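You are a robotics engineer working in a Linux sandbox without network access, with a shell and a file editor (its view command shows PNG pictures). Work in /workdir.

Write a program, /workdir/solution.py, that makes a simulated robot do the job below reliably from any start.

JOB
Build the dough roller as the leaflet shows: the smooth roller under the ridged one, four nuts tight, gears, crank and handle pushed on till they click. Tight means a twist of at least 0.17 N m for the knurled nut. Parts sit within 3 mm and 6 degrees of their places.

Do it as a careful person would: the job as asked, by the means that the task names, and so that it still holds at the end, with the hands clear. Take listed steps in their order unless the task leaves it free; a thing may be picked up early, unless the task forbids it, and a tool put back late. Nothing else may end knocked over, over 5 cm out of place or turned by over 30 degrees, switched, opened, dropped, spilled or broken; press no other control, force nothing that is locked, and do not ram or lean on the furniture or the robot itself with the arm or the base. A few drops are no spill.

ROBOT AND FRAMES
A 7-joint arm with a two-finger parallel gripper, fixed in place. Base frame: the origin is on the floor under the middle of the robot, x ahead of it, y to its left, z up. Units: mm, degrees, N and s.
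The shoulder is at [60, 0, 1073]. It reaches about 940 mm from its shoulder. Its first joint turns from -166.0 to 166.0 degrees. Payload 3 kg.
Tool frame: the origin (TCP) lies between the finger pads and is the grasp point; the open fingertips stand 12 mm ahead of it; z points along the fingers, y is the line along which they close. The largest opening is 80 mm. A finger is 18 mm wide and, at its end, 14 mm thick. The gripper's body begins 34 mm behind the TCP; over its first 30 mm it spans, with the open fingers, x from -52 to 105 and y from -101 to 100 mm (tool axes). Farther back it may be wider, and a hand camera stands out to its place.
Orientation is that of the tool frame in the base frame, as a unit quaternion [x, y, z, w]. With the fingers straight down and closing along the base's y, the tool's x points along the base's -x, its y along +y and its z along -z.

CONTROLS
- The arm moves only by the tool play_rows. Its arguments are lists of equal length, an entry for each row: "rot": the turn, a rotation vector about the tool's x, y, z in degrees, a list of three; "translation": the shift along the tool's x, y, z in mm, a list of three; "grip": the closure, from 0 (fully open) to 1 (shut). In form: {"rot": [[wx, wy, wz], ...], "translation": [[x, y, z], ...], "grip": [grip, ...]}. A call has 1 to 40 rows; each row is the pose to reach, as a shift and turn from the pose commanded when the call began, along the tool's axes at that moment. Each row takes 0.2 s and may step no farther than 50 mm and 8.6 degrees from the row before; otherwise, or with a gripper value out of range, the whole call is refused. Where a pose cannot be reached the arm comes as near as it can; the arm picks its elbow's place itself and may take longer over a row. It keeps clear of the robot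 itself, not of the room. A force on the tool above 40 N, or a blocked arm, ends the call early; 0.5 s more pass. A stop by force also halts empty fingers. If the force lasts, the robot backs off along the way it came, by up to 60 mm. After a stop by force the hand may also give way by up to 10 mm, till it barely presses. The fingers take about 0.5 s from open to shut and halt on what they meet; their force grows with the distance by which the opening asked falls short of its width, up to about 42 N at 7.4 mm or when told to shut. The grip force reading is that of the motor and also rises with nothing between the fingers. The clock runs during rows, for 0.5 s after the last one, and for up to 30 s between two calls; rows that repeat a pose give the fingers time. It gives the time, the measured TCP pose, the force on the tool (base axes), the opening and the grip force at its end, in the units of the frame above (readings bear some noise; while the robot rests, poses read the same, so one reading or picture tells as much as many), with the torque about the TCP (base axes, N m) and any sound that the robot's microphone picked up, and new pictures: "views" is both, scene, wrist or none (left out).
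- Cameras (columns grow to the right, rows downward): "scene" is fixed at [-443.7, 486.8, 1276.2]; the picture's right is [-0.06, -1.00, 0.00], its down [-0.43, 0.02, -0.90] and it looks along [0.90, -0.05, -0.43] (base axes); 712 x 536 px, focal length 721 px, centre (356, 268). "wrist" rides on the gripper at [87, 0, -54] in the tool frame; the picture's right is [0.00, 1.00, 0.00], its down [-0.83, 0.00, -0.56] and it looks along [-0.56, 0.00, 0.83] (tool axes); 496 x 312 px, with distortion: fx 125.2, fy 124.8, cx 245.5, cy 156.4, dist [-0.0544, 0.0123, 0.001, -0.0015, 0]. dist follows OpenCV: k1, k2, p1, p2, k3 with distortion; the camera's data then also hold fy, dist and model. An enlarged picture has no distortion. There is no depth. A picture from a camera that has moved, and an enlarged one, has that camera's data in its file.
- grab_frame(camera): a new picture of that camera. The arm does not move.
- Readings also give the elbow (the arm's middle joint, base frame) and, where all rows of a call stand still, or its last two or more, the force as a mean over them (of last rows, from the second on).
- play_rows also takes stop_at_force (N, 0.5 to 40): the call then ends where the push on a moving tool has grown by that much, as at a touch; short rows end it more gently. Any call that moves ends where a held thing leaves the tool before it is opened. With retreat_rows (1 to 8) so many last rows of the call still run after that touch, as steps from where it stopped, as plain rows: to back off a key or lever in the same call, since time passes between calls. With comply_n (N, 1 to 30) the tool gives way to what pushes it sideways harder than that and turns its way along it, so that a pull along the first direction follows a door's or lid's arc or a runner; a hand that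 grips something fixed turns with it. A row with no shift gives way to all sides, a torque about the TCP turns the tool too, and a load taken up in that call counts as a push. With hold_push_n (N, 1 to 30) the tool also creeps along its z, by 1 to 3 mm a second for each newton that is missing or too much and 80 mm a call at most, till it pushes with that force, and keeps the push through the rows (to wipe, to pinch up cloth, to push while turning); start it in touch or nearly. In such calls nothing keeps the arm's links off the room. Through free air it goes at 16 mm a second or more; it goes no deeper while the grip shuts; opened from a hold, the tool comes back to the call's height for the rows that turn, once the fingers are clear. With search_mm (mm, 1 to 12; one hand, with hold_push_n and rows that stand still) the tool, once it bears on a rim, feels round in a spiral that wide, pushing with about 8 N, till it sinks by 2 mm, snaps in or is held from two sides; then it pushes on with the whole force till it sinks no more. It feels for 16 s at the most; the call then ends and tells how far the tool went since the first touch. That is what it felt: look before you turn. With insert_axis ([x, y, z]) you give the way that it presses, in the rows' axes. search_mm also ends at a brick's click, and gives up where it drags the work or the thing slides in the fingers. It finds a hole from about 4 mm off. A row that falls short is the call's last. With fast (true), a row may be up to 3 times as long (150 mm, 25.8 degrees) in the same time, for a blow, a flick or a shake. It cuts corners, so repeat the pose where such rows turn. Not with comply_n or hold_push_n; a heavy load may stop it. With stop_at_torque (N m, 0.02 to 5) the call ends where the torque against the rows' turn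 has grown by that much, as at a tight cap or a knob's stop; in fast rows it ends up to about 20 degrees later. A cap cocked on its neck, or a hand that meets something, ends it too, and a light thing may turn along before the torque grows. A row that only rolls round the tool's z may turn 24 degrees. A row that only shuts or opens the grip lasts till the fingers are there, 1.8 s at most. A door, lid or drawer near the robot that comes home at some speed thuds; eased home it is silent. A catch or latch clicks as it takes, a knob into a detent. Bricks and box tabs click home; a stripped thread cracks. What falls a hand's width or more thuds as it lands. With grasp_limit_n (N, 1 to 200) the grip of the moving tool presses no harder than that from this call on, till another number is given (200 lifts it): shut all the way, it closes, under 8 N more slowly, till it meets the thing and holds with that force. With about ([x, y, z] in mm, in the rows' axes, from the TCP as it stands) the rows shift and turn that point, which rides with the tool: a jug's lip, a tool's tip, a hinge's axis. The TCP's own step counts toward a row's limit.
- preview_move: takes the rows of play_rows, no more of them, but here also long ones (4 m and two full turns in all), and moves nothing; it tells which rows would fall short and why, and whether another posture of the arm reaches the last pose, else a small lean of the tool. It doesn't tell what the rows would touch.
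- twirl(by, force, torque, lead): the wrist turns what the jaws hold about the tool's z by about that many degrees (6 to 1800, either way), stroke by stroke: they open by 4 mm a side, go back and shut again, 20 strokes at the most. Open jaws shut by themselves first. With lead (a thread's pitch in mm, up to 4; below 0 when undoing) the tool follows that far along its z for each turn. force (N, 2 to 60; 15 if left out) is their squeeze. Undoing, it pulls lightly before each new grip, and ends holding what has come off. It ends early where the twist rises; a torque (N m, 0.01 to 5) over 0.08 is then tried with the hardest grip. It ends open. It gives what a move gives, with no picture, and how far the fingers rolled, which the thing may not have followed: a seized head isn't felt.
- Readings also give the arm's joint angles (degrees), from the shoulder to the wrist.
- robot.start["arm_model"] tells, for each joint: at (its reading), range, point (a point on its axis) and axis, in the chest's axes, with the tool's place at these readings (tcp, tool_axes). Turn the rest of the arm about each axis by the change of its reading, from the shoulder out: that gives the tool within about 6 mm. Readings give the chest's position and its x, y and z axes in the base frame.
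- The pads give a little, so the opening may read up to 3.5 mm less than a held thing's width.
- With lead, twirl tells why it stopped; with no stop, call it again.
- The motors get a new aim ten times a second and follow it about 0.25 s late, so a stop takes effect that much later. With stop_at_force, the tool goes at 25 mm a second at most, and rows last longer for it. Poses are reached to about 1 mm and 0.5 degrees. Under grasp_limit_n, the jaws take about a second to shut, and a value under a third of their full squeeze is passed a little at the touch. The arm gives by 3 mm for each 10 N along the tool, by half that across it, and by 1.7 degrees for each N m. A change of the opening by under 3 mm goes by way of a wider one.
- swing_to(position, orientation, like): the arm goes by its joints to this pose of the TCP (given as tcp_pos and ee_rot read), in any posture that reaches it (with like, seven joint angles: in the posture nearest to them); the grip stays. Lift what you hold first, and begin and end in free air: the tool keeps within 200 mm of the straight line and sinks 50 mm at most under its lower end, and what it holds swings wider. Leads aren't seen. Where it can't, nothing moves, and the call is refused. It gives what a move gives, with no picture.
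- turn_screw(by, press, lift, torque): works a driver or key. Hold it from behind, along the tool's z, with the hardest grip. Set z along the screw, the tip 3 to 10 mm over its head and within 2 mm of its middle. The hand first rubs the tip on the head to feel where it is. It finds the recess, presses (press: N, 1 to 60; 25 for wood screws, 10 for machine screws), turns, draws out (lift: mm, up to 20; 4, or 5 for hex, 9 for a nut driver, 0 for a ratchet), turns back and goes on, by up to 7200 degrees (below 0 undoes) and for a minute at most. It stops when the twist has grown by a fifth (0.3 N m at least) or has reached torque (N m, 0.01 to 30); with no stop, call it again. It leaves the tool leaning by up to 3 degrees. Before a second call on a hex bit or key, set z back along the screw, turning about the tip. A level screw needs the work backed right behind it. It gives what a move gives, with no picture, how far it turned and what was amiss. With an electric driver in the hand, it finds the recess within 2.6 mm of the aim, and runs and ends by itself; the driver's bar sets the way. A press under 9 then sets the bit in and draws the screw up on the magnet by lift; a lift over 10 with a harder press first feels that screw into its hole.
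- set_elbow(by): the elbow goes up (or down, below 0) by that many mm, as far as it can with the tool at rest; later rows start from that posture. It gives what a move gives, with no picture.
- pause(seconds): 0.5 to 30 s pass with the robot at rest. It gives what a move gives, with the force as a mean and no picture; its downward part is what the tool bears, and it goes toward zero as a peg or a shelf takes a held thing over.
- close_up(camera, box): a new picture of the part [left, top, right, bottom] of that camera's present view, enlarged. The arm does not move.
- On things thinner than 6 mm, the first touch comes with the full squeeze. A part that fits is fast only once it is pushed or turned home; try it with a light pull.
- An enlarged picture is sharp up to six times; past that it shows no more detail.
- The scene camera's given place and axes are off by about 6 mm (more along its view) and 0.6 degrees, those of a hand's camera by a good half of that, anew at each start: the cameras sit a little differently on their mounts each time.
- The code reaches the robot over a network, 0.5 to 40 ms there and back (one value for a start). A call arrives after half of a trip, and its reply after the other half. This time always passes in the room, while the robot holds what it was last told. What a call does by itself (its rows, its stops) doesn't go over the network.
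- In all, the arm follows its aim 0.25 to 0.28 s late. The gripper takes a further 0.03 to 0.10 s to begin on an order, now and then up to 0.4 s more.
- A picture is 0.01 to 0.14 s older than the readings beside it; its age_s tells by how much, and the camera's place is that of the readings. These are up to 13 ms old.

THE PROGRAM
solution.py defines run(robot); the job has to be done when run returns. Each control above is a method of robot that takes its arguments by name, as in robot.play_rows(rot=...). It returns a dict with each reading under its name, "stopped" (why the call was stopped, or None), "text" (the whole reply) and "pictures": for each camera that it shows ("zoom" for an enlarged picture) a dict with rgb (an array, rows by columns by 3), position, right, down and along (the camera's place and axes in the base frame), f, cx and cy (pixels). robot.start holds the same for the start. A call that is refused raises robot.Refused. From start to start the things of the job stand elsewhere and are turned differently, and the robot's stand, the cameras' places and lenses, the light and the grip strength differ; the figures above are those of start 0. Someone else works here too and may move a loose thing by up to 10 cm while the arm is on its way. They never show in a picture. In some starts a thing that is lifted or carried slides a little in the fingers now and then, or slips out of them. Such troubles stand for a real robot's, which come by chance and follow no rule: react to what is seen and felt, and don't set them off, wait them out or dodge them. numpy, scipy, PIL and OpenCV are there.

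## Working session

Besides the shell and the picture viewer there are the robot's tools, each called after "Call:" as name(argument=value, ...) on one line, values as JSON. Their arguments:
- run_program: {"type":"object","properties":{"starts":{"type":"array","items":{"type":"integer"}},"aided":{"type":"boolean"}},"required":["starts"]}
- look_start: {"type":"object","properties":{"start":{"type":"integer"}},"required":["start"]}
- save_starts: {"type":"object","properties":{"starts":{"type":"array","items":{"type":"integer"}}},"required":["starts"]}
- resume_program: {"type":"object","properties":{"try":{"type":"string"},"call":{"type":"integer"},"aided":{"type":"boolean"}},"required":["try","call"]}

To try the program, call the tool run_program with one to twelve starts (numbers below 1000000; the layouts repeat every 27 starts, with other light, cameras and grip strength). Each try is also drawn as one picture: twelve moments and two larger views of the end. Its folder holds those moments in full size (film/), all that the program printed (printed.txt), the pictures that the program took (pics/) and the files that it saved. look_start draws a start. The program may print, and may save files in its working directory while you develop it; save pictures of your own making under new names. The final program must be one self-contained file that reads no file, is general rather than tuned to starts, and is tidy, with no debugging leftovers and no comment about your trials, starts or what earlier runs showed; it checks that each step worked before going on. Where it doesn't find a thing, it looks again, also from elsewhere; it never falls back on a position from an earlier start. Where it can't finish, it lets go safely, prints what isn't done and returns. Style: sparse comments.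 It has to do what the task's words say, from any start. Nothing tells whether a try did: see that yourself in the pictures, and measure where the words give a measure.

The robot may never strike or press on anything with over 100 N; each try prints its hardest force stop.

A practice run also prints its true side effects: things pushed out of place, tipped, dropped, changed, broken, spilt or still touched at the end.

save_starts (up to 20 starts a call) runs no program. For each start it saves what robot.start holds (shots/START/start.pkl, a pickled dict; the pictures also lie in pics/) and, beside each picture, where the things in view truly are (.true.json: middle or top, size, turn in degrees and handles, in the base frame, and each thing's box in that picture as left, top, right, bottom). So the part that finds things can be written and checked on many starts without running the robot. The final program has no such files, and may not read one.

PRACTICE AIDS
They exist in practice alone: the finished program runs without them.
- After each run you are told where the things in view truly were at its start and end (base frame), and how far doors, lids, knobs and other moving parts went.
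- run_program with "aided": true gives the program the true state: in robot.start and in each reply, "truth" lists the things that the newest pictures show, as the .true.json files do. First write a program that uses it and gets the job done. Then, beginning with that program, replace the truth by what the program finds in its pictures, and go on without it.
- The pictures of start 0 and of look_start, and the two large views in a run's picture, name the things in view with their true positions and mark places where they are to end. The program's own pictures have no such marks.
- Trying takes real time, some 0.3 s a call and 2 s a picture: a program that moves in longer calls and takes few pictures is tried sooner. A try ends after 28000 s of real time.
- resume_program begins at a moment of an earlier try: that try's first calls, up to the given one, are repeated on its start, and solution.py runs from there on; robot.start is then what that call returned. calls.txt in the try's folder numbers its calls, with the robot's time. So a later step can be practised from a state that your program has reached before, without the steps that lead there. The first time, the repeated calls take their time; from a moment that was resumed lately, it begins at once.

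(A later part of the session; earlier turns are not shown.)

Call:
run_program(starts=[135,137,142,143,144,148,149,153,156,158,160,161])

```text
start 135: the program ran to its end; ended at 1744 s after 779 calls; force stops 0; side effects: none; picture: runs/032_start135/film.png
truly, at the start (base frame, mm): feed block middle [287.0, 744.0, 786.0], turned 102.0 degrees; outlet ramp middle [537.0, 643.0, 777.0], turned 120.0 degrees; tall block middle [165.0, 659.0, 767.0], turned 150.0 degrees; tall block middle [508.0, 507.0, 779.0], turned 2.0 degrees; middle block middle [269.0, 474.0, 773.0], turned -119.0 degrees; middle block middle [447.0, 404.0, 773.0], turned -146.0 degrees; cap block middle [449.0, 708.0, 764.0], turned -13.0 degrees; cap block middle [684.0, 268.0, 764.0], turned -15.0 degrees; smooth roller middle [494.0, 287.0, 774.0], turned -135.0 degrees; ridged roller middle [661.0, 120.0, 774.0], turned -135.0 degrees; guard plate middle [387.0, 585.0, 772.0], turned -45.0 degrees; gear middle [764.0, 161.0, 772.0], turned -135.0 degrees; gear middle [817.0, 214.0, 772.0], turned -135.0 degrees; roller crank middle [855.0, 137.0, 771.0], turned -135.0 degrees; crank handle middle [804.0, 69.0, 767.0], turned -135.0 degrees; knurled nut middle [800.0, 241.0, 759.0], turned -139.0 degrees
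truly, at the end (base frame, mm): feed block middle [644.0, 431.0, 806.0], turned 136.0 degrees; outlet ramp middle [575.0, 364.0, 793.0], turned -44.0 degrees; tall block middle [557.0, 451.0, 795.0], turned 134.0 degrees; tall block middle [663.0, 345.0, 795.0], turned 135.0 degrees; middle block middle [557.0, 450.0, 844.0], turned -45.0 degrees; middle block middle [663.0, 345.0, 844.0], turned 135.0 degrees; cap block middle [557.0, 450.0, 877.0], turned -45.0 degrees; cap block middle [663.0, 344.0, 877.0], turned -45.0 degrees; smooth roller middle [620.0, 387.0, 823.0], turned -135.0 degrees; ridged roller middle [614.0, 393.0, 865.0], turned -135.0 degrees; guard plate middle [609.0, 398.0, 902.0], turned -45.0 degrees; gear middle [676.0, 331.0, 823.0], turned 45.0 degrees; gear middle [676.0, 331.0, 865.0], turned -135.0 degrees; roller crank middle [687.0, 302.0, 806.0], turned -135.0 degrees; crank handle middle [688.0, 279.0, 787.0], turned 45.0 degrees; knurled nut middle [537.0, 431.0, 900.0], turned -174.0 degrees

start 137: the program ran to its end; ended at 1686 s after 733 calls; force stops 0; side effects: none; picture: runs/032_start137/film.png
truly, at the start (base frame, mm): feed block middle [406.0, 632.0, 790.0], turned -4.0 degrees; outlet ramp middle [499.0, 557.0, 777.0], turned 45.0 degrees; tall block middle [102.0, 448.0, 779.0], turned -72.0 degrees; tall block middle [166.0, 647.0, 748.0], turned -3.0 degrees; middle block middle [515.0, 451.0, 773.0], turned -170.0 degrees; middle block middle [191.0, 403.0, 773.0], turned -103.0 degrees; cap block middle [259.0, 337.0, 764.0], turned -45.0 degrees; cap block middle [346.0, 539.0, 764.0], turned -175.0 degrees; smooth roller middle [388.0, 181.0, 774.0], turned -135.0 degrees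; ridged roller middle [555.0, 14.0, 774.0], turned -135.0 degrees; guard plate middle [281.0, 479.0, 772.0], turned -45.0 degrees; gear middle [658.0, 55.0, 772.0], turned -135.0 degrees; gear middle [711.0, 108.0, 772.0], turned -135.0 degrees; roller crank middle [748.0, 31.0, 771.0], turned -135.0 degrees; crank handle middle [698.0, -37.0, 767.0], turned -135.0 degrees; knurled nut middle [614.0, 133.0, 759.0], turned -122.0 degrees
truly, at the end (base frame, mm): feed block middle [537.0, 326.0, 806.0], turned -45.0 degrees; outlet ramp middle [470.0, 258.0, 793.0], turned -45.0 degrees; tall block middle [449.0, 345.0, 795.0], turned -45.0 degrees; tall block middle [556.0, 239.0, 795.0], turned -45.0 degrees; middle block middle [449.0, 345.0, 844.0], turned 135.0 degrees; middle block middle [556.0, 238.0, 844.0], turned -45.0 degrees; cap block middle [450.0, 345.0, 877.0], turned -46.0 degrees; cap block middle [556.0, 239.0, 877.0], turned 135.0 degrees; smooth roller middle [513.0, 281.0, 823.0], turned -135.0 degrees; ridged roller middle [507.0, 287.0, 865.0], turned -135.0 degrees; guard plate middle [503.0, 292.0, 902.0], turned -45.0 degrees; gear middle [569.0, 226.0, 823.0], turned -135.0 degrees; gear middle [568.0, 225.0, 865.0], turned -135.0 degrees; roller crank middle [578.0, 195.0, 808.0], turned -135.0 degrees; crank handle middle [578.0, 171.0, 790.0], turned 46.0 degrees; knurled nut middle [431.0, 326.0, 899.0], turned -156.0 degrees

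start 142: the program ran to its end; ended at 2550 s after 1478 calls; force stops 0; side effects: none; picture: runs/032_start142/film.png
truly, at the start (base frame, mm): feed block middle [264.0, 733.0, 790.0], turned 158.0 degrees; outlet ramp middle [404.0, 599.0, 777.0], turned -166.0 degrees; tall block middle [182.0, 623.0, 779.0], turned -71.0 degrees; tall block middle [113.0, 512.0, 779.0], turned 110.0 degrees; middle block middle [23.0, 559.0, 761.0], turned -125.0 degrees; middle block middle [449.0, 514.0, 773.0], turned -6.0 degrees; cap block middle [240.0, 366.0, 764.0], turned 75.0 degrees; cap block middle [376.0, 450.0, 764.0], turned -28.0 degrees; smooth roller middle [388.0, 252.0, 774.0], turned -135.0 degrees; ridged roller middle [555.0, 85.0, 774.0], turned -135.0 degrees; guard plate middle [281.0, 549.0, 772.0], turned -45.0 degrees; gear middle [658.0, 126.0, 772.0], turned -135.0 degrees; gear middle [711.0, 179.0, 772.0], turned -135.0 degrees; roller crank middle [748.0, 101.0, 771.0], turned -135.0 degrees; crank handle middle [698.0, 34.0, 767.0], turned -135.0 degrees; knurled nut middle [647.0, 313.0, 759.0], turned 120.0 degrees
truly, at the end (base frame, mm): feed block middle [537.0, 396.0, 806.0], turned 135.0 degrees; outlet ramp middle [470.0, 328.0, 793.0], turned -45.0 degrees; tall block middle [556.0, 309.0, 795.0], turned 135.0 degrees; tall block middle [450.0, 416.0, 795.0], turned 135.0 degrees; middle block middle [450.0, 415.0, 844.0], turned -44.0 degrees; middle block middle [557.0, 309.0, 844.0], turned -45.0 degrees; cap block middle [450.0, 415.0, 877.0], turned 135.0 degrees; cap block middle [556.0, 309.0, 877.0], turned -45.0 degrees; smooth roller middle [514.0, 351.0, 823.0], turned 45.0 degrees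; ridged roller middle [507.0, 357.0, 865.0], turned -135.0 degrees; guard plate middle [503.0, 362.0, 902.0], turned -45.0 degrees; gear middle [570.0, 296.0, 823.0], turned 45.0 degrees; gear middle [569.0, 296.0, 865.0], turned -135.0 degrees; roller crank middle [593.0, 280.0, 802.0], turned 45.0 degrees; crank handle middle [610.0, 272.0, 778.0], turned 45.0 degrees; knurled nut middle [575.0, 328.0, 900.0], turned -5.0 degrees
Trying again: the knurled nut is not where it was.

start 143: the program ran to its end; ended at 2539 s after 1425 calls; force stops 0; side effects: none; picture: runs/032_start143/film.png
truly, at the start (base frame, mm): feed block middle [663.0, 240.0, 790.0], turned 88.0 degrees; outlet ramp middle [737.0, 18.0, 777.0], turned 102.0 degrees; tall block middle [762.0, 207.0, 779.0], turned -23.0 degrees; tall block middle [405.0, 336.0, 748.0], turned 174.0 degrees; middle block middle [454.0, 139.0, 773.0], turned -73.0 degrees; middle block middle [505.0, 323.0, 748.0], turned -68.0 degrees; cap block middle [479.0, 234.0, 764.0], turned 152.0 degrees; cap block middle [409.0, 59.0, 764.0], turned -163.0 degrees; smooth roller middle [452.0, -146.0, 774.0], turned 180.0 degrees; ridged roller middle [452.0, -382.0, 774.0], turned 180.0 degrees; guard plate middle [587.0, 140.0, 772.0], turned -90.0 degrees; gear middle [554.0, -426.0, 772.0], turned 180.0 degrees; gear middle [629.0, -426.0, 772.0], turned 180.0 degrees; roller crank middle [601.0, -508.0, 771.0], turned 180.0 degrees; crank handle middle [517.0, -520.0, 767.0], turned 180.0 degrees; knurled nut middle [510.0, -588.0, 759.0], turned 6.0 degrees
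truly, at the end (base frame, mm): feed block middle [660.0, -149.0, 806.0], turned 89.0 degrees; outlet ramp middle [564.0, -149.0, 793.0], turned -90.0 degrees; tall block middle [611.0, -75.0, 795.0], turned -90.0 degrees; tall block middle [612.0, -225.0, 795.0], turned 90.0 degrees; middle block middle [611.0, -76.0, 844.0], turned -90.0 degrees; middle block middle [611.0, -225.0, 844.0], turned -90.0 degrees; cap block middle [611.0, -76.0, 877.0], turned 90.0 degrees; cap block middle [611.0, -225.0, 877.0], turned -90.0 degrees; smooth roller middle [611.0, -166.0, 823.0], turned 180.0 degrees; ridged roller middle [611.0, -157.0, 865.0], turned 180.0 degrees; guard plate middle [611.0, -150.0, 902.0], turned -90.0 degrees; gear middle [611.0, -244.0, 823.0], turned 0.0 degrees; gear middle [611.0, -244.0, 865.0], turned 180.0 degrees; roller crank middle [598.0, -273.0, 806.0], turned -180.0 degrees; crank handle middle [583.0, -290.0, 787.0], turned 3.0 degrees; knurled nut middle [639.0, -225.0, 900.0], turned -20.0 degrees
Trying again: the fingers did not get hold of the knurled nut.
Trying again: the outlet ramp slipped out.
Trying again: the feed block slipped out.
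Trying again: the tall block slipped out.

start 144: the program ran to its end; ended at 1245 s after 605 calls; force stops 0; side effects: none; picture: runs/032_start144/film.png
truly, at the start (base frame, mm): feed block middle [448.0, 620.0, 790.0], turned -48.0 degrees; outlet ramp middle [597.0, 506.0, 777.0], turned 65.0 degrees; tall block middle [182.0, 653.0, 748.0], turned -121.0 degrees; tall block middle [174.0, 516.0, 779.0], turned -31.0 degrees; middle block middle [388.0, 364.0, 773.0], turned 149.0 degrees; middle block middle [305.0, 313.0, 773.0], turned -46.0 degrees; cap block middle [242.0, 407.0, 764.0], turned 41.0 degrees; cap block middle [81.0, 572.0, 752.0], turned -130.0 degrees; smooth roller middle [423.0, 217.0, 774.0], turned -135.0 degrees; ridged roller middle [590.0, 50.0, 774.0], turned -135.0 degrees; guard plate middle [316.0, 514.0, 772.0], turned -45.0 degrees; gear middle [693.0, 91.0, 772.0], turned -135.0 degrees; gear middle [746.0, 144.0, 772.0], turned -135.0 degrees; roller crank middle [784.0, 66.0, 771.0], turned -135.0 degrees; crank handle middle [733.0, -1.0, 767.0], turned -135.0 degrees; knurled nut middle [803.0, -78.0, 747.0], turned 12.0 degrees
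truly, at the end (base frame, mm): feed block middle [573.0, 361.0, 806.0], turned -45.0 degrees; outlet ramp middle [504.0, 293.0, 793.0], turned -46.0 degrees; tall block middle [419.0, 616.0, 760.0], turned -135.0 degrees; tall block middle [486.0, 381.0, 795.0], turned 135.0 degrees; middle block middle [388.0, 364.0, 773.0], turned 149.0 degrees; middle block middle [305.0, 313.0, 773.0], turned -47.0 degrees; cap block middle [242.0, 407.0, 764.0], turned 41.0 degrees; cap block middle [81.0, 572.0, 752.0], turned -130.0 degrees; smooth roller middle [423.0, 217.0, 774.0], turned -135.0 degrees; ridged roller middle [590.0, 50.0, 774.0], turned -135.0 degrees; guard plate middle [316.0, 514.0, 772.0], turned -45.0 degrees; gear middle [693.0, 91.0, 772.0], turned -135.0 degrees; gear middle [746.0, 144.0, 772.0], turned -135.0 degrees; roller crank middle [784.0, 66.0, 771.0], turned -135.0 degrees; crank handle middle [733.0, -1.0, 767.0], turned -135.0 degrees; knurled nut middle [803.0, -78.0, 747.0], turned 12.0 degrees
Trying again: the tall block slipped out.
Trying again: no grasp of the tall block suits its place.
Trying again: the tall block slipped out.
Trying again: no grasp of the tall block suits its place.
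Trying again: the tall block slipped out.
Trying again: no grasp of the tall block suits its place.
Stopped: no grasp of the tall block suits its place.
Not done: tall block, smooth roller, middle block, middle block, ridged roller, cap block, cap block, guard plate, knurled nut, knurled nut, knurled nut, knurled nut, gear, gear, roller crank, crank handle.

start 148: the program ran to its end; ended at 1727 s after 771 calls; force stops 0; side effects: none; picture: runs/032_start148/film.png
truly, at the start (base frame, mm): feed block middle [333.0, 764.0, 790.0], turned 127.0 degrees; outlet ramp middle [503.0, 564.0, 777.0], turned 97.0 degrees; tall block middle [109.0, 523.0, 779.0], turned -44.0 degrees; tall block middle [167.0, 492.0, 779.0], turned -4.0 degrees; middle block middle [127.0, 634.0, 761.0], turned -31.0 degrees; middle block middle [254.0, 414.0, 773.0], turned 150.0 degrees; cap block middle [369.0, 566.0, 764.0], turned -120.0 degrees; cap block middle [571.0, 218.0, 764.0], turned -32.0 degrees; smooth roller middle [388.0, 252.0, 774.0], turned -135.0 degrees; ridged roller middle [555.0, 85.0, 774.0], turned -135.0 degrees; guard plate middle [281.0, 550.0, 772.0], turned -45.0 degrees; gear middle [658.0, 126.0, 772.0], turned -135.0 degrees; gear middle [711.0, 179.0, 772.0], turned -135.0 degrees; roller crank middle [748.0, 102.0, 771.0], turned -135.0 degrees; crank handle middle [698.0, 34.0, 767.0], turned -135.0 degrees; knurled nut middle [691.0, 314.0, 759.0], turned 37.0 degrees
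truly, at the end (base frame, mm): feed block middle [537.0, 396.0, 806.0], turned -46.0 degrees; outlet ramp middle [469.0, 328.0, 793.0], turned -45.0 degrees; tall block middle [556.0, 309.0, 795.0], turned -45.0 degrees; tall block middle [450.0, 415.0, 795.0], turned 134.0 degrees; middle block middle [556.0, 309.0, 844.0], turned -45.0 degrees; middle block middle [451.0, 415.0, 844.0], turned 135.0 degrees; cap block middle [451.0, 415.0, 877.0], turned -45.0 degrees; cap block middle [557.0, 309.0, 877.0], turned -44.0 degrees; smooth roller middle [514.0, 352.0, 823.0], turned 45.0 degrees; ridged roller middle [508.0, 358.0, 865.0], turned -135.0 degrees; guard plate middle [504.0, 361.0, 902.0], turned -45.0 degrees; gear middle [569.0, 296.0, 823.0], turned 45.0 degrees; gear middle [570.0, 296.0, 865.0], turned -135.0 degrees; roller crank middle [588.0, 275.0, 802.0], turned -135.0 degrees; crank handle middle [599.0, 261.0, 777.0], turned 45.0 degrees; knurled nut middle [537.0, 290.0, 900.0], turned 12.0 degrees

start 149: the program ran to its end; ended at 2147 s after 1312 calls; force stops 0; side effects: roller nut1 on the floor; picture: runs/032_start149/film.png
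truly, at the start (base frame, mm): feed block middle [259.0, 764.0, 790.0], turned -123.0 degrees; outlet ramp middle [342.0, 702.0, 777.0], turned 94.0 degrees; tall block middle [98.0, 583.0, 779.0], turned -96.0 degrees; tall block middle [206.0, 845.0, 777.0], turned -161.0 degrees; middle block middle [171.0, 403.0, 773.0], turned -122.0 degrees; middle block middle [24.0, 673.0, 761.0], turned -52.0 degrees; cap block middle [308.0, 522.0, 764.0], turned 179.0 degrees; cap block middle [452.0, 658.0, 764.0], turned -1.0 degrees; smooth roller middle [317.0, 323.0, 774.0], turned -135.0 degrees; ridged roller middle [484.0, 156.0, 774.0], turned -135.0 degrees; guard plate middle [210.0, 620.0, 772.0], turned -45.0 degrees; gear middle [587.0, 197.0, 772.0], turned -135.0 degrees; gear middle [640.0, 250.0, 772.0], turned -135.0 degrees; roller crank middle [678.0, 172.0, 771.0], turned -135.0 degrees; crank handle middle [627.0, 105.0, 767.0], turned -135.0 degrees; knurled nut middle [607.0, 355.0, 759.0], turned 161.0 degrees
truly, at the end (base frame, mm): feed block middle [466.0, 467.0, 806.0], turned 134.0 degrees; outlet ramp middle [399.0, 399.0, 793.0], turned -45.0 degrees; tall block middle [379.0, 486.0, 795.0], turned 135.0 degrees; tall block middle [486.0, 380.0, 795.0], turned 135.0 degrees; middle block middle [380.0, 485.0, 844.0], turned -45.0 degrees; middle block middle [486.0, 379.0, 844.0], turned -45.0 degrees; cap block middle [486.0, 379.0, 877.0], turned 135.0 degrees; cap block middle [381.0, 485.0, 877.0], turned -45.0 degrees; smooth roller middle [444.0, 421.0, 823.0], turned -135.0 degrees; ridged roller middle [438.0, 427.0, 865.0], turned -135.0 degrees; guard plate middle [433.0, 432.0, 902.0], turned -45.0 degrees; gear middle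 [587.0, 197.0, 772.0], turned -135.0 degrees; gear middle [640.0, 250.0, 772.0], turned -135.0 degrees; roller crank middle [678.0, 172.0, 771.0], turned -135.0 degrees; crank handle middle [627.0, 105.0, 767.0], turned -135.0 degrees; knurled nut middle [399.0, 505.0, 900.0], turned 111.0 degrees
Trying again: the outlet ramp slipped out.
Trying again: the tall block is not where it was.
Trying again: the knurled nut slipped out.
Trying again: the knurled nut slipped out.
Trying again: the knurled nut slipped out.
Trying again: the knurled nut was not found.
Trying again: the knurled nut was not found.
Trying again: the knurled nut was not found.
Trying again: the knurled nut was not found.
Trying again: the knurled nut was not found.
Trying again: the knurled nut was not found.
Stopped: the knurled nut was not found.
Not done: knurled nut, gear, gear, roller crank, crank handle.

start 153: the program ran to its end; ended at 1934 s after 837 calls; force stops 0; side effects: none; picture: runs/032_start153/film.png
truly, at the start (base frame, mm): feed block middle [292.0, 743.0, 786.0], turned -2.0 degrees; outlet ramp middle [540.0, 567.0, 777.0], turned 56.0 degrees; tall block middle [114.0, 568.0, 774.0], turned 76.0 degrees; tall block middle [222.0, 620.0, 779.0], turned -121.0 degrees; middle block middle [210.0, 473.0, 773.0], turned 108.0 degrees; middle block middle [487.0, 687.0, 773.0], turned 27.0 degrees; cap block middle [286.0, 429.0, 764.0], turned -59.0 degrees; cap block middle [365.0, 373.0, 764.0], turned -45.0 degrees; smooth roller middle [458.0, 252.0, 774.0], turned -135.0 degrees; ridged roller middle [626.0, 85.0, 774.0], turned -135.0 degrees; guard plate middle [351.0, 550.0, 772.0], turned -45.0 degrees; gear middle [728.0, 126.0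, 772.0], turned -135.0 degrees; gear middle [781.0, 179.0, 772.0], turned -135.0 degrees; roller crank middle [819.0, 102.0, 771.0], turned -135.0 degrees; crank handle middle [769.0, 34.0, 767.0], turned -135.0 degrees; knurled nut middle [718.0, 234.0, 759.0], turned 156.0 degrees
truly, at the end (base frame, mm): feed block middle [608.0, 397.0, 806.0], turned -45.0 degrees; outlet ramp middle [540.0, 329.0, 793.0], turned -45.0 degrees; tall block middle [521.0, 415.0, 795.0], turned -46.0 degrees; tall block middle [627.0, 309.0, 795.0], turned 135.0 degrees; middle block middle [626.0, 310.0, 844.0], turned 135.0 degrees; middle block middle [521.0, 416.0, 844.0], turned -44.0 degrees; cap block middle [627.0, 309.0, 877.0], turned -45.0 degrees; cap block middle [521.0, 415.0, 877.0], turned -45.0 degrees; smooth roller middle [584.0, 351.0, 823.0], turned -135.0 degrees; ridged roller middle [578.0, 358.0, 865.0], turned -135.0 degrees; guard plate middle [574.0, 361.0, 902.0], turned -45.0 degrees; gear middle [640.0, 296.0, 865.0], turned -135.0 degrees; gear middle [640.0, 295.0, 823.0], turned 45.0 degrees; roller crank middle [650.0, 265.0, 807.0], turned -135.0 degrees; crank handle middle [650.0, 241.0, 789.0], turned 45.0 degrees; knurled nut middle [540.0, 434.0, 900.0], turned 121.0 degrees
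Trying again: the knurled nut slipped out.
Trying again: the gear slipped out.
Trying again: the roller crank slipped out.

start 156: the program ran to its end; ended at 1630 s after 717 calls; force stops 0; side effects: none; picture: runs/032_start156/film.png
truly, at the start (base frame, mm): feed block middle [820.0, 250.0, 790.0], turned -42.0 degrees; outlet ramp middle [810.0, -43.0, 777.0], turned -27.0 degrees; tall block middle [502.0, 231.0, 779.0], turned -68.0 degrees; tall block middle [565.0, 387.0, 767.0], turned 166.0 degrees; middle block middle [775.0, 115.0, 773.0], turned 53.0 degrees; middle block middle [479.0, 164.0, 773.0], turned -72.0 degrees; cap block middle [483.0, 371.0, 759.0], turned -168.0 degrees; cap block middle [634.0, 54.0, 764.0], turned 166.0 degrees; smooth roller middle [502.0, -96.0, 774.0], turned 180.0 degrees; ridged roller middle [502.0, -332.0, 774.0], turned 180.0 degrees; guard plate middle [637.0, 190.0, 772.0], turned -90.0 degrees; gear middle [604.0, -376.0, 772.0], turned -180.0 degrees; gear middle [679.0, -376.0, 772.0], turned -180.0 degrees; roller crank middle [651.0, -457.0, 771.0], turned -180.0 degrees; crank handle middle [567.0, -470.0, 767.0], turned 180.0 degrees; knurled nut middle [728.0, -400.0, 759.0], turned 103.0 degrees
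truly, at the end (base frame, mm): feed block middle [710.0, -99.0, 806.0], turned -91.0 degrees; outlet ramp middle [614.0, -99.0, 793.0], turned -90.0 degrees; tall block middle [662.0, -25.0, 795.0], turned 89.0 degrees; tall block middle [662.0, -174.0, 795.0], turned 90.0 degrees; middle block middle [661.0, -174.0, 844.0], turned 90.0 degrees; middle block middle [663.0, -24.0, 844.0], turned -90.0 degrees; cap block middle [662.0, -24.0, 877.0], turned -90.0 degrees; cap block middle [661.0, -175.0, 877.0], turned -90.0 degrees; smooth roller middle [662.0, -114.0, 823.0], turned 180.0 degrees; ridged roller middle [661.0, -106.0, 865.0], turned 180.0 degrees; guard plate middle [662.0, -100.0, 902.0], turned -90.0 degrees; gear middle [661.0, -193.0, 823.0], turned 0.0 degrees; gear middle [661.0, -194.0, 865.0], turned 180.0 degrees; roller crank middle [647.0, -221.0, 807.0], turned 180.0 degrees; crank handle middle [630.0, -238.0, 789.0], turned 0.0 degrees; knurled nut middle [689.0, -25.0, 900.0], turned 68.0 degrees

start 158: the program ran to its end; ended at 1872 s after 829 calls; force stops 0; side effects: none; picture: runs/032_start158/film.png
truly, at the start (base frame, mm): feed block middle [424.0, 536.0, 790.0], turned -51.0 degrees; outlet ramp middle [625.0, 503.0, 777.0], turned 35.0 degrees; tall block middle [337.0, 278.0, 779.0], turned 122.0 degrees; tall block middle [238.0, 564.0, 779.0], turned -45.0 degrees; middle block middle [150.0, 433.0, 773.0], turned -123.0 degrees; middle block middle [255.0, 363.0, 773.0], turned -34.0 degrees; cap block middle [421.0, 361.0, 764.0], turned -44.0 degrees; cap block middle [223.0, 454.0, 764.0], turned -34.0 degrees; smooth roller middle [459.0, 181.0, 774.0], turned -135.0 degrees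; ridged roller middle [626.0, 14.0, 774.0], turned -135.0 degrees; guard plate middle [351.0, 479.0, 772.0], turned -45.0 degrees; gear middle [728.0, 55.0, 772.0], turned -135.0 degrees; gear middle [781.0, 108.0, 772.0], turned -135.0 degrees; roller crank middle [819.0, 31.0, 771.0], turned -135.0 degrees; crank handle middle [769.0, -37.0, 767.0], turned -135.0 degrees; knurled nut middle [748.0, 119.0, 759.0], turned -140.0 degrees
truly, at the end (base frame, mm): feed block middle [609.0, 324.0, 806.0], turned -45.0 degrees; outlet ramp middle [540.0, 257.0, 793.0], turned -44.0 degrees; tall block middle [627.0, 237.0, 795.0], turned 135.0 degrees; tall block middle [522.0, 344.0, 795.0], turned -46.0 degrees; middle block middle [627.0, 238.0, 844.0], turned -45.0 degrees; middle block middle [521.0, 344.0, 844.0], turned -45.0 degrees; cap block middle [627.0, 238.0, 877.0], turned -45.0 degrees; cap block middle [521.0, 344.0, 877.0], turned -45.0 degrees; smooth roller middle [585.0, 280.0, 823.0], turned -135.0 degrees; ridged roller middle [578.0, 287.0, 865.0], turned -135.0 degrees; guard plate middle [574.0, 291.0, 902.0], turned -46.0 degrees; gear middle [640.0, 224.0, 823.0], turned 45.0 degrees; gear middle [640.0, 225.0, 865.0], turned -135.0 degrees; roller crank middle [650.0, 194.0, 807.0], turned -135.0 degrees; crank handle middle [650.0, 170.0, 789.0], turned -135.0 degrees; knurled nut middle [608.0, 219.0, 900.0], turned -166.0 degrees
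Trying again: the smooth roller slipped out.
Trying again: the knurled nut is not where it was.
Trying again: the crank handle slipped out.

start 160: the program ran to its end; ended at 1707 s after 729 calls; force stops 0; side effects: none; picture: runs/032_start160/film.png
truly, at the start (base frame, mm): feed block middle [445.0, 642.0, 790.0], turned 102.0 degrees; outlet ramp middle [551.0, 555.0, 777.0], turned -57.0 degrees; tall block middle [317.0, 349.0, 779.0], turned -5.0 degrees; tall block middle [496.0, 440.0, 779.0], turned -30.0 degrees; middle block middle [215.0, 390.0, 773.0], turned 19.0 degrees; middle block middle [616.0, 437.0, 773.0], turned 38.0 degrees; cap block middle [250.0, 579.0, 764.0], turned -131.0 degrees; cap block middle [109.0, 487.0, 759.0], turned 16.0 degrees; smooth roller middle [458.0, 182.0, 774.0], turned -135.0 degrees; ridged roller middle [626.0, 15.0, 774.0], turned -135.0 degrees; guard plate middle [351.0, 479.0, 772.0], turned -45.0 degrees; gear middle [728.0, 55.0, 772.0], turned -135.0 degrees; gear middle [781.0, 109.0, 772.0], turned -135.0 degrees; roller crank middle [819.0, 31.0, 771.0], turned -135.0 degrees; crank handle middle [769.0, -37.0, 767.0], turned -135.0 degrees; knurled nut middle [814.0, 178.0, 759.0], turned 34.0 degrees
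truly, at the end (base frame, mm): feed block middle [608.0, 325.0, 806.0], turned 135.0 degrees; outlet ramp middle [539.0, 258.0, 793.0], turned -45.0 degrees; tall block middle [628.0, 238.0, 795.0], turned -45.0 degrees; tall block middle [521.0, 345.0, 795.0], turned -45.0 degrees; middle block middle [521.0, 345.0, 844.0], turned -45.0 degrees; middle block middle [627.0, 238.0, 844.0], turned -45.0 degrees; cap block middle [627.0, 238.0, 877.0], turned 135.0 degrees; cap block middle [521.0, 345.0, 877.0], turned -45.0 degrees; smooth roller middle [585.0, 281.0, 823.0], turned -135.0 degrees; ridged roller middle [578.0, 287.0, 865.0], turned -135.0 degrees; guard plate middle [574.0, 290.0, 902.0], turned -45.0 degrees; gear middle [640.0, 225.0, 823.0], turned 45.0 degrees; gear middle [640.0, 225.0, 865.0], turned -135.0 degrees; roller crank middle [650.0, 195.0, 808.0], turned -135.0 degrees; crank handle middle [650.0, 170.0, 790.0], turned 45.0 degrees; knurled nut middle [540.0, 363.0, 900.0], turned 1.0 degrees
Trying again: the knurled nut is not where it was.

start 161: the program ran to its end; ended at 1456 s after 664 calls; force stops 0; side effects: none; picture: runs/032_start161/film.png
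truly, at the start (base frame, mm): feed block middle [764.0, -315.0, 790.0], turned 41.0 degrees; outlet ramp middle [733.0, -525.0, 777.0], turned 28.0 degrees; tall block middle [731.0, -219.0, 775.0], turned -28.0 degrees; tall block middle [692.0, -142.0, 767.0], turned 72.0 degrees; middle block middle [521.0, -257.0, 773.0], turned 71.0 degrees; middle block middle [612.0, -502.0, 773.0], turned 70.0 degrees; cap block middle [382.0, -469.0, 764.0], turned -50.0 degrees; cap block middle [588.0, -241.0, 764.0], turned 58.0 degrees; smooth roller middle [323.0, -458.0, 774.0], turned 135.0 degrees; ridged roller middle [156.0, -626.0, 774.0], turned 135.0 degrees; guard plate middle [620.0, -351.0, 772.0], turned -135.0 degrees; gear middle [197.0, -728.0, 772.0], turned 135.0 degrees; gear middle [250.0, -781.0, 772.0], turned 135.0 degrees; roller crank middle [172.0, -819.0, 771.0], turned 135.0 degrees; crank handle middle [105.0, -769.0, 767.0], turned 135.0 degrees; knurled nut middle [253.0, -832.0, 759.0], turned -140.0 degrees
truly, at the end (base frame, mm): feed block middle [467.0, -609.0, 806.0], turned 45.0 degrees; outlet ramp middle [399.0, -540.0, 793.0], turned -135.0 degrees; tall block middle [486.0, -521.0, 795.0], turned -136.0 degrees; tall block middle [380.0, -627.0, 795.0], turned 45.0 degrees; middle block middle [486.0, -520.0, 844.0], turned 45.0 degrees; middle block middle [380.0, -627.0, 844.0], turned -135.0 degrees; cap block middle [380.0, -628.0, 877.0], turned 45.0 degrees; cap block middle [486.0, -521.0, 877.0], turned 45.0 degrees; smooth roller middle [421.0, -586.0, 823.0], turned 135.0 degrees; ridged roller middle [428.0, -579.0, 865.0], turned 135.0 degrees; guard plate middle [432.0, -574.0, 902.0], turned -135.0 degrees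; gear middle [197.0, -728.0, 772.0], turned 135.0 degrees; gear middle [466.0, -341.0, 773.0], turned 180.0 degrees; roller crank middle [172.0, -819.0, 771.0], turned 135.0 degrees; crank handle middle [105.0, -769.0, 767.0], turned 135.0 degrees; knurled nut middle [252.0, -917.0, 763.0], turned -61.0 degrees
Trying again: the fingers did not get hold of the knurled nut.
Trying again: the tall block slipped out.
Trying again: the smooth roller slipped out.
Trying again: the knurled nut slipped out.
Trying again: the knurled nut cannot be grasped as it lies.
Trying again: the knurled nut cannot be grasped as it lies.
Trying again: the knurled nut cannot be grasped as it lies.
Trying again: the knurled nut cannot be grasped as it lies.
Trying again: the knurled nut cannot be grasped as it lies.
Trying again: the knurled nut cannot be grasped as it lies.
Stopped: the knurled nut cannot be grasped as it lies.
Not done: knurled nut, knurled nut, gear, gear, roller crank, crank handle.
```

```bash
cd /workdir/runs; for s in 135 137 142 143 144 148 149 153 156 158 160 161; do echo $s $(stat -c %y 032_start$s/solution.py | cut -c12-19) $(stat -c %y 032_start$s/pics/000_scene.png | cut -c12-19) $(stat -c %y 032_start$s/film.png | cut -c12-19); done; python - <<'EOF'
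import glob,cv2,numpy as np,os
rows=[]
for s,n in ((144,24),(161,8)):
    fs=sorted(glob.glob(f'032_start{s}/pics/*.png'),key=lambda f:int(os.path.basename(f).split('_')[0]))[-n:]
    ims=[cv2.resize(cv2.imread(f),(240,151),interpolation=cv2.INTER_AREA) for f in fs]
    rows+=[np.hstack(ims[i:i+8]) for i in range(0,n,8)]
rows.append(np.hstack([cv2.imread(f'032_start{s}/film.png')[600:,:640] for s in (144,149,161)]))
cv2.imwrite('/workdir/pics/a.jpg',np.vstack(rows))
EOF
sed -n 290,340p ../dev/src/j_job.py
```

```text
135 20:35:55 00:00:00 00:00:00
137 20:36:12 00:00:00 00:00:00
142 20:36:14 00:00:00 00:00:00
143 20:36:18 00:00:00 00:00:00
144 20:35:39 00:00:00 00:00:00
148 20:35:40 00:00:00 00:00:00
149 20:36:01 00:00:00 00:00:00
153 20:35:59 00:00:00 00:00:00
156 20:36:15 00:00:00 00:00:00
158 20:35:42 00:00:00 00:00:00
160 20:35:37 00:00:00 00:00:00
161 20:35:56 00:00:00 00:00:00
    def approach(self, plan):
        self.arm.aim_opening(plan.pick.opening)
        self.go(plan.pick.above(65))
        self.look_at(plan.thing)

    def carry_out(self, plan):
        self.pick(plan.thing, plan.pick)
        self.measure_hold()
        if not plan.final:
            self.set_down(plan.place)

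    def clear_site(self, steps):
        for thing, fits in self.planner.hemmed_in(steps):
            plan = self.planner.staged(thing, fits, away=True)
            note('hemmed', thing.kind.name, thing.T[:3, 3], bool(plan))  # dev
            if plan:
                thing.free = True
                self.approach(plan)
                plan = self.planner.renewed(plan) or self.planner.staged(thing, fits, away=True)
            if plan:
                self.carry_out(plan)

    def fetch(self, kind, seat):
        """Ends with a part of this kind in hand, held so that it can go to the seat."""
        planner, fits, seen = self.planner, None, None
        for _ in range(14):
            if not self.world.loose(kind) or kind in self.last_seen:
                self.find(kind)
            things = self.world.loose(kind)
            things = [t for t in things if norm(t.T[:3, 3] - seat.poses[0][:3, 3]) < 32] or things
            fits = fits or planner.fits(things[0], seat)
            plan = (seen and (seen.thing.kind is kind and planner.direct(seen.thing, fits) or planner.renewed(seen))
                    or planner.plan(things, fits))
            if not plan:
                if things[0].examined:
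                    self.pull_clear(things[0])
                if not self.examine(things[0]):
                    self.last_seen[kind] = things[0].middle
                seen = None
                continue
            note('plan', plan.thing.kind.name, plan.final, plan.pick.width, plan.pick.G[:3, 3], desc(plan.pick), desc(plan.place))  # dev
            if not seen or seen.thing is not plan.thing or self.arm.off(plan.pick.above(65))[0] > 40:
                self.approach(plan)
                seen = plan
                continue
            self.carry_out(plan)
            if plan.final:
                return
            seen = None
        raise Trouble('no grasp of the %s suits its place' % kind.name)
```

View /workdir/pics/a.jpg

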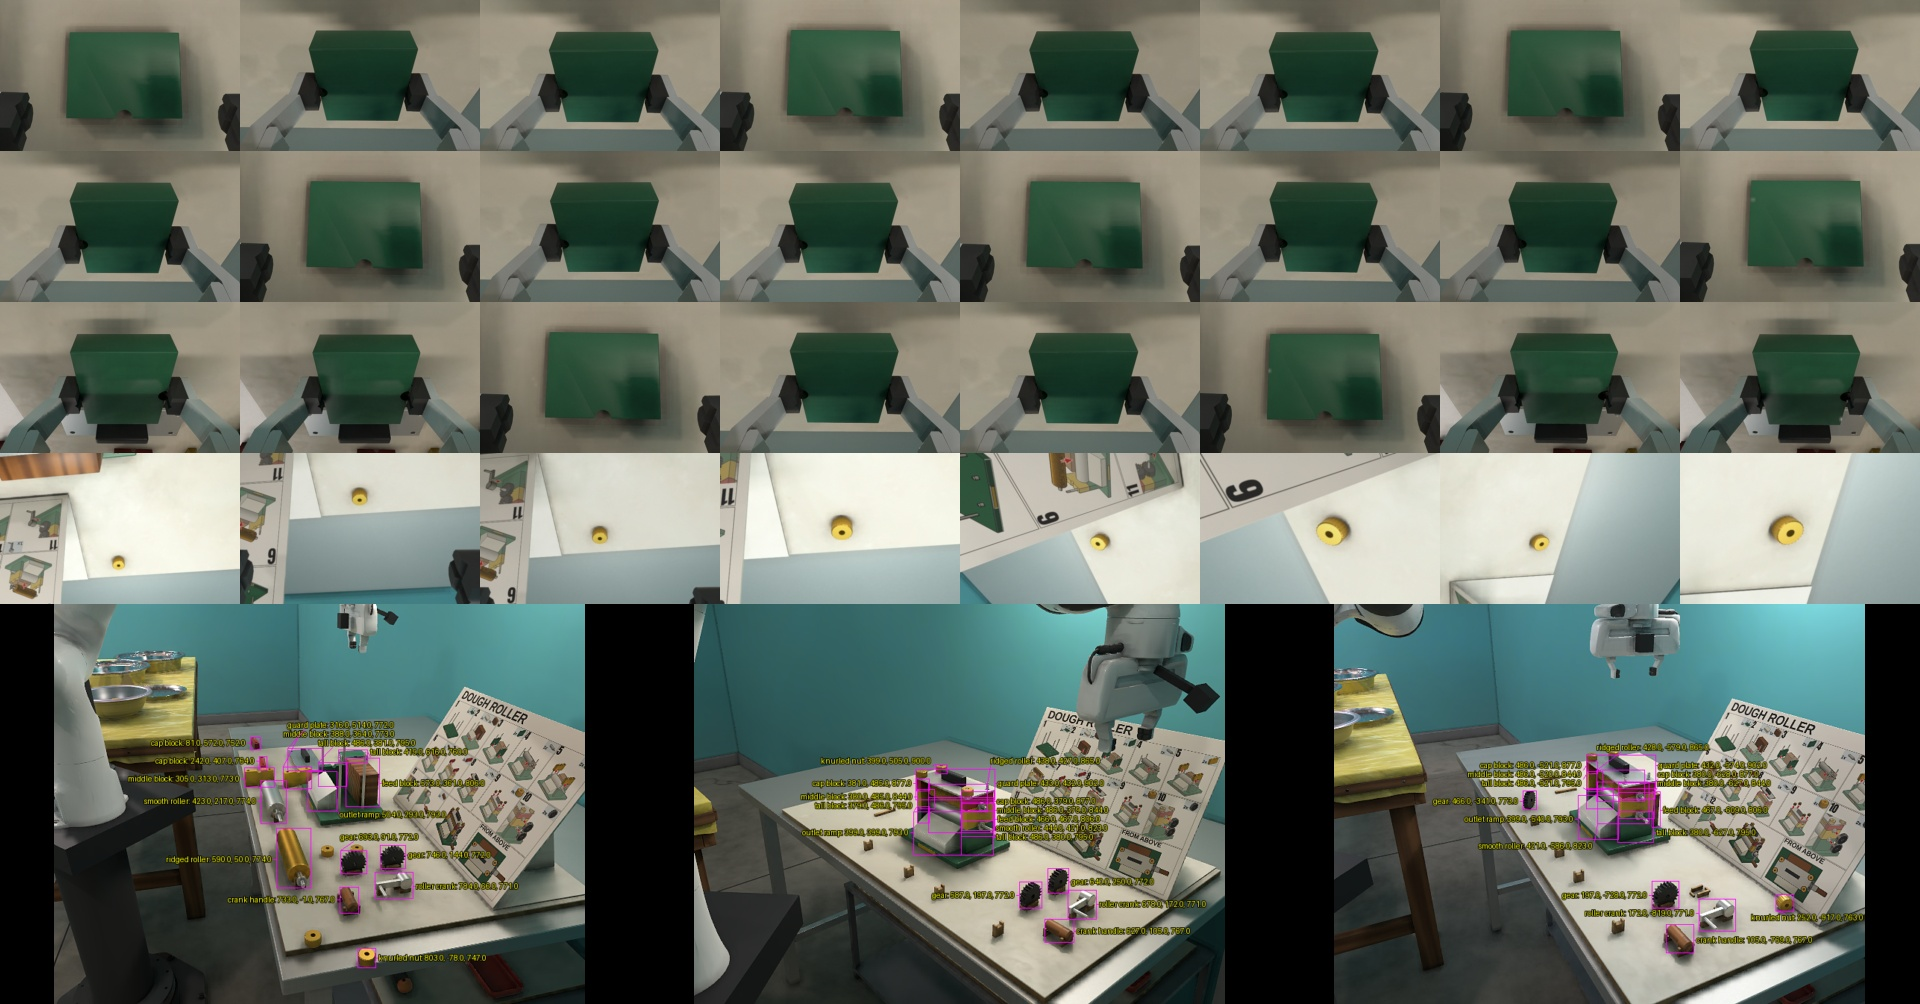

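```bash
cd /workdir/dev; sed -n 108,155p src/j_job.py; grep -n "def picks" src/i_plan.py; sed -n '/    def choices/,/    def making_room/p' src/i_plan.py | grep -v '"""' | cut -c1-170; grep -n -A3 "^TALL\|def block_kind" src/c_parts.py | cut -c1-190; sed -n '/^def at_rest/,/^def [b-z]/p' src/h_world.py; sed -n '/^def right_way_round/,/^def [a-qs-z]/p' src/h_world.py; ls ../shots | tr '\n' ' '; for f in $(ls ../runs/032_start144/pics/*.json | sort -V | tail -6); do cut -c1-135 $f; echo; done
```

```text
        """A picture round these points, which knows what may hide the subjects."""
        view = self.arm.picture(points)
        view.blockers += [(shape, T, -0.5) for shape, T in self.world.bodies(self.held, *subjects)]
        if self.held and self.held not in subjects:
            view.blockers.append((self.held.shape, self.arm.T @ inv(self.G), 1.0))
        return view

    def measure(self, thing):
        view = self.photograph(around(thing.shape, thing.T, 15), thing)
        fit = refine([view], thing.kind, thing.T, (4, 3, 2, 1.5, 1, 0.7), 25)
        fit.paint = colour_score([view], thing.kind.colour, apply(fit.T, thing.kind.paint)[None])[0]
        note('look', thing.kind.name, fit.share, fit.paint, 'moved', fit.T[:3, 3] - thing.T[:3, 3], rotvec(fit.T @ inv(thing.T)))  # dev
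        show(view, thing.shape, fit.T)  # dev
        return view, fit

    def look_at(self, thing):
        view, fit = self.measure(thing)
        if fit.share < (0.45 if thing.examined else thing.kind.sharp) or fit.paint < 0.5 and fit.share < thing.kind.sharp + 0.08:
            self.lose(thing, thing.middle, 'is not where it was')
        self.world.place(thing, *right_way_round([view], thing.kind, fit.T, thing.surety))
        self.world.note_cradle(thing)

    def slipped(self):
        return self.arm.width < self.span - 4

    def check_hold(self):
        if self.held and self.slipped():
            thing, self.held = self.held, None
            self.arm.grip(min(self.span + 6, 80))
            self.lose(thing, self.arm.T[:3, 3], 'slipped out')

    def measure_hold(self):
        """Measures how the held part lies in the fingers; false if the picture does not tell."""
        self.check_hold()
        thing, arm = self.held, self.arm
        T = arm.T @ inv(self.G)
        view = self.photograph(around(thing.shape, T, 12), thing)
        fit = fit_pose([view], thing.shape, T, (2, 0.7, 2, 1, 3, 1), arm.T, reaches=(3, 2, 1.5, 1, 0.7, 0.5), tries=12, good=0.8)
        if fit.share < thing.kind.sharp:
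            wide = fit_pose([view], thing.shape, T, (6, 1, 6, 3, 12, 3), arm.T, reaches=(5, 3, 2, 1.5, 1, 0.7, 0.5), tries=30, good=0.8)
            fit = wide if wide.share > fit.share + 0.1 else fit
        note('hold', thing.kind.name, fit.share, fit.x)  # dev
        show(view, thing.shape, fit.T)  # dev
        if fit.share > 0.4 and thing.kind is HANDLE:
            fit.T, thing.surety = right_way_round([view], HANDLE, fit.T, thing.surety)
        if fit.share > 0.4:
            self.G = centred(inv(fit.T) @ arm.T) if thing.kind is NUT else inv(fit.T) @ arm.T
        return fit.share > 0.4
135:    def picks(self, thing, T, indices, leeway=0.0, skew=0):
    def choices(self, thing, seat, grasps, wanted, plays, leeway=0.0):
        places = np.array([T @ S for T in seat.poses for S in thing.kind.symmetry])
        g, s = (a.ravel() for a in np.meshgrid(np.flatnonzero(wanted), np.arange(len(places))))
        tilt = np.degrees(np.arccos(np.clip(-(places[s, 2, :3] * grasps.poses[g, :3, 2]).sum(1), -1, 1)))
        g, s, tilt = (a[tilt < STEEPEST + 3 * leeway] for a in (g, s, tilt))
        if not len(g):
            return {}
        tools, widths, least = places[s] @ grasps.poses[g], grasps.widths[g], LEAST_ROOM - leeway
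        lever = np.linalg.norm((places[s, :3, 3] - tools[:, :3, 3])[:, :2], axis=1)
        base = (tilt / 45) ** 2 + thing.kind.heavy * (lever / 30) ** 2
        base += 0.1 * (3 - (tools[:, :3, :3] * self.arm.T[:3, :3]).sum((1, 2)))
        if thing.kind is NUT:
            base += 3 * (np.abs(np.abs(places[s, 2, 2]) - 0.5) < 0.45)
        for T in thing.failed:
            base += 3 * (np.linalg.norm(tools[:, :3, 3] - T[:3, 3], axis=1) < 20) * ((tools[:, :3, :3] * T[:3, :3]).sum((1, 2)) > 2.8)
        points, ways = self.world.points(thing), between_fingers(seat.way, tools)

        def room_along(i, wide, distances, rises=(0,)):
            room = np.full(len(i), 99.0)
            for distance, rise in itertools.product(distances, rises):
                j = np.flatnonzero(room > least)
                if len(j):
                    poses = shifted(tools[i[j]], distance * ways[i[j]] + rise * Z)
                    room[j] = np.minimum(room[j], hand_room(points, poses, widths[i[j]], wide[j]))
            return room

        cost, opening, short = np.full(len(g), np.inf), np.zeros(len(g)), np.zeros(len(g))
        for gap, play in itertools.product(seat.short, plays):
            extra = gap / 6 + (plays[0] - play) / 12
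            i = np.flatnonzero(base + extra < cost)
            wide = np.minimum(widths[i] + play, 80)
            room = room_along(i, wide, np.linspace(gap, max(gap, seat.run), int(max(0, seat.run - gap) / 25) + 2))
            trial = np.where(room > least, base[i] + extra + (np.maximum(8 - room, 0) / 4) ** 2, np.inf)
            better = trial < cost[i]
            cost[i[better]], opening[i[better]], short[i[better]] = trial[better], wide[better], gap
        i = np.flatnonzero(np.isfinite(cost))
        rises = np.arange(30, ROD_TOP + 30 - places[0, 2, 3] - seat.run * seat.way[2], 30)
        cost[i[room_along(i, opening[i], [seat.run], rises) <= least]] = np.inf
        for d in (0, 1):
            i = np.flatnonzero(np.isfinite(cost))
            if len(i):
                _, slack, forearm = self.arm.kinematics.solve(shifted(tools[i], np.outer(np.maximum(short[i], d * seat.run), seat.way)))
                fine = (slack > 2 - leeway) & (arm_room(points, forearm) > -5 * leeway)
                cost[i] += np.where(fine, (np.maximum(16 - slack, 0) / 14) ** 2, np.inf)
        best = {}
        for i in np.argsort(cost):
            if np.isfinite(cost[i]) and g[i] not in best:
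                best[g[i]] = Choice(cost[i], grasps.poses[g[i]], widths[i], places[s[i]], opening[i], short[i], seat.way)
        return best

    def picks(self, thing, T, indices, leeway=0.0, skew=0):
        grasps = grasps_of(thing.kind)
        wanted = np.isin(np.arange(len(grasps.poses)), list(indices))
        if not skew:
            return self.choices(thing, Seat([T], thing.way if T is thing.T else Z, 27), grasps, wanted, (15, 7), leeway)
        skin, turned = apply(T, thing.shape.skin), pose(T[:3, 3], turn(Z, skew) @ T[:3, :3])
        return {g: c for g, c in self.choices(thing, Seat([turned], Z, 27), grasps, wanted, (36, 24)).items()
                if hand_room(skin, np.array([c.tool, c.above(20)]), c.opening, c.opening).min() > 2}

    def fits(self, thing, seat):
        grasps = grasps_of(thing.kind)
        return self.choices(thing, seat, grasps, [seat.suits(G) for G in grasps.poses], (6,))

    def as_held(self, thing, seat, G, width):
        return self.choices(thing, seat, Grasps([G], [width], [0]), [seat.suits(G)], (6,), 2.0).get(0)

    def direct(self, thing, fits, leeway=0.0):
        costs = grasps_of(thing.kind).costs
        return cheapest(Plan(pick.cost + fits[g].cost + costs[g], thing, pick, fits[g], True)
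                        for g, pick in self.picks(thing, thing.T, fits, leeway).items())

    def free_spots(self, thing, away, count):
        spots = np.array([(x, y, 0.0) for x in range(-390, 400, 20) for y in range(-160, 200, 20)])
        points = self.world.points(None if away else thing)
        room = cKDTree(points[points[:, 2] > 2, :2]).query(spots[:, :2])[0] - thing.shape.radius
        room = np.minimum(room, 30 + np.minimum(spots[:, :2] - BOARD[0], BOARD[1] - spots[:, :2]).min(1) - thing.shape.radius)
        distance = np.linalg.norm((spots - self.arm.kinematics.shoulder)[:, :2], axis=1)
        merit = np.minimum(room, 70) - np.maximum(np.abs(distance - 560) - 80, 0) / 2 - np.linalg.norm(spots - thing.T[:3, 3], axis=1) / 30
        chosen = []
        for i in np.argsort(-merit):
            if len(chosen) < count and room[i] > 4 and all(norm(spots[i] - p) > 79 - 3 * count for p in chosen):
                chosen.append(spots[i])
        return chosen

    def resting_places(self, thing, count, away=False, held=False):
        kind = thing.kind
        cradles = [T for k, T in self.world.cradles if k is kind and
                   all(norm(t.T[:3, 3] - T[:3, 3]) > (30 if away or t is not thing else -1 if held else 5) for t in self.world.loose())]
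        ups = kind.lies or [up for up, _, _ in kind.rests if steady(kind, align(up, Z)) or kind.cradle and not cradles]
        groups, spots = [cradles] if cradles else [], self.free_spots(thing, away, count)
        for R in (align(up, Z) for up in ups if spots):
            F = pose((0, 0, -(kind.shape.corners @ R[2]).min()), R)
            on_end = kind.axis is not None and abs(R[2] @ kind.axis) > 0.99
            groups.append([pose(spot, turn(Z, yaw)) @ F for spot in spots for yaw in range(0, 360, 360 if on_end else 45)])
        return groups

    def staged(self, thing, fits=None, away=False, leeway=0.0, skew=0):
        kind, grasps = thing.kind, grasps_of(thing.kind)
        groups, usable = self.resting_places(thing, 3, away), []
        for group in groups:
            tools = (group[0] @ kind.symmetry)[:, None] @ grasps.poses
            fine = -tools[..., 2, 2] > np.cos(np.radians(STEEPEST))
            widths = np.broadcast_to(grasps.widths, fine.shape)[fine]
            fine[fine] = hand_room(np.zeros((0, 3)), tools[fine], widths, widths + 7) > LEAST_ROOM
            usable.append(fine.any(0))
        picks = self.picks(thing, thing.T, np.flatnonzero(np.any(usable, axis=0)), leeway, skew) if groups else {}
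        onward = grasps.costs + [0 if fits is None else fits[g].cost if g in fits else np.inf for g in range(len(grasps.costs))]

        def best_of(places):
            best = None
            for i in fresh:
                first = sorted((g for g in picks if usable[i][g]), key=lambda g: picks[g].cost + grasps.costs[g])[:40]
                then = [g for g in np.argsort(onward) if usable[i][g] and np.isfinite(onward[g]) and (regrasps == 1 or g not in picks)][:30]
                for T in places[i] if first else ():
                    plan = cheapest(Plan(picks[g].cost + down.cost + grasps.costs[g] + 2 * regrasps, thing, picks[g], down, False)
                                    for g, down in self.picks(thing, T, first).items())
                    if plan and (not best or plan.cost < best.cost):
                        plan.cost += min((up.cost + onward[g] for g, up in self.picks(thing, T, then).items()), default=np.inf)
                        best = cheapest([best, plan]) if np.isfinite(plan.cost) else best
            return best

        for regrasps in range(1, 4):
            fresh = [i for i, u in enumerate(usable) if np.isfinite(onward[u]).any()]
            plan = best_of(groups) or best_of(self.resting_places(thing, 12, away))
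            if plan or not fresh:
                return plan
            onward = np.where(np.any([usable[i] for i in fresh], axis=0), np.minimum(onward, grasps.costs + 2), onward)

    def making_room(self, thing, fits):
118:def block_kind(name, colour, height, notches):
119-    h = height / 2
120-    symmetry = [A @ B for A in spins(Z, 180) for B in spins(X, 180)[:len(notches)]]
121-    pinches = [(X, 16, [0], either(0, 16, 29), either(0, h - 7, h - 1)), (Y, 74, either(0, 5, 9), [0], either(0, h - 8, h - 3, h + 3)),
--
140:TALL = block_kind('tall block', 'green', 55, (1,))
141-MIDDLE = block_kind('middle block', 'yellow', 42, (-1, 1))
142-CAP = block_kind('cap block', 'red', 24, (-1,))
143-SMOOTH = roller_kind('smooth roller', 'steel', 20, 118.5)
def at_rest(kind, T, eye):
    """The poses near T, along the line of sight, in which the part lies level on the board, the table or its cradle."""
    ups = [S[:3, :3] @ up for up, _, _ in kind.rests for S in kind.symmetry] + kind.lies
    if kind.axis is not None:
        level = T[2, :3] - (T[2, :3] @ kind.axis) * kind.axis
        ups = [kind.axis, -kind.axis] + ([unit(level)] if norm(level) > 0.5 else [])
    ups = np.unique(np.round(ups, 6) + 0.0, axis=0)
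    leans = np.array([angle(T[2, :3], up) for up in ups])
    sight, poses = T[:3, 3] - eye, []
    for up in ups[leans < min(leans.min() + 7, 40)]:
        R = align(T[:3, :3] @ up, Z) @ T[:3, :3]
        drop = -(kind.shape.corners @ R[2]).min()
        heights = {drop + float(floor_at(T[:3, 3], margin)) for margin in (-10, 10)}
        if kind.cradle and abs(up[0]) < 0.1 and (kind.axis is not None or up[2] > 0.999):
            heights.add(-kind.cradle.lo[2])
        poses += [pose(eye + sight * (z - eye[2]) / sight[2], R) for z in heights if abs(z - T[2, 3]) < 7 + 0.07 * norm(sight)]
    return [P for P in poses if clearance(kind, P, -4).min() > -4]


def clearance(kind, T, margin=0.0):
def right_way_round(views, kind, T, trust):
    """T or its twin, and the surety of that; trust is what spoke for T before."""
    rival = T @ kind.twin
    if kind is HANDLE:
        lead = trust + sum(bore_evidence(view, T) for view in views)
    else:
        lead = trust + evidence(views, kind, T, rival) - evidence(views, kind, rival, T)
    note('  twin', kind.name, lead - trust, trust, T[2, 2])  # dev
    return T if lead >= 0 else rival, min(abs(lead), SURE)


def agreement(views, kind, T):
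0 1 10 11 12 13 14 15 16 17 18 19 2 3 4 5 6 7 8 9 {"position": [415.0, 620.4, 932.2], "right": [0.7057, 0.7085, 0.0016], "down": [0.696, -0.693, -0.1886], "along": [-0.1325, 0.1343, -0.

{"position": [356.0, 556.8, 866.5], "right": [-0.6992, 0.715, 0.0001], "down": [0.5906, 0.5775, 0.5636], "along": [0.4029, 0.3941, -0.8

{"position": [356.9, 556.7, 867.9], "right": [-0.7055, 0.7087, -0.0001], "down": [0.5856, 0.583, 0.5633], "along": [0.3993, 0.3973, -0.

{"position": [415.1, 621.2, 933.2], "right": [0.7098, 0.7044, -0.0007], "down": [0.6916, -0.6972, -0.1889], "along": [-0.1337, 0.1336, 

{"position": [480.5, 679.1, 867.7], "right": [0.7087, -0.7055, -0.0015], "down": [-0.5866, -0.5903, 0.5546], "along": [-0.3922, -0.3921

{"position": [480.5, 679.3, 869.4], "right": [0.7023, -0.7118, -0.0015], "down": [-0.5917, -0.5851, 0.5545], "along": [-0.3956, -0.3886
```

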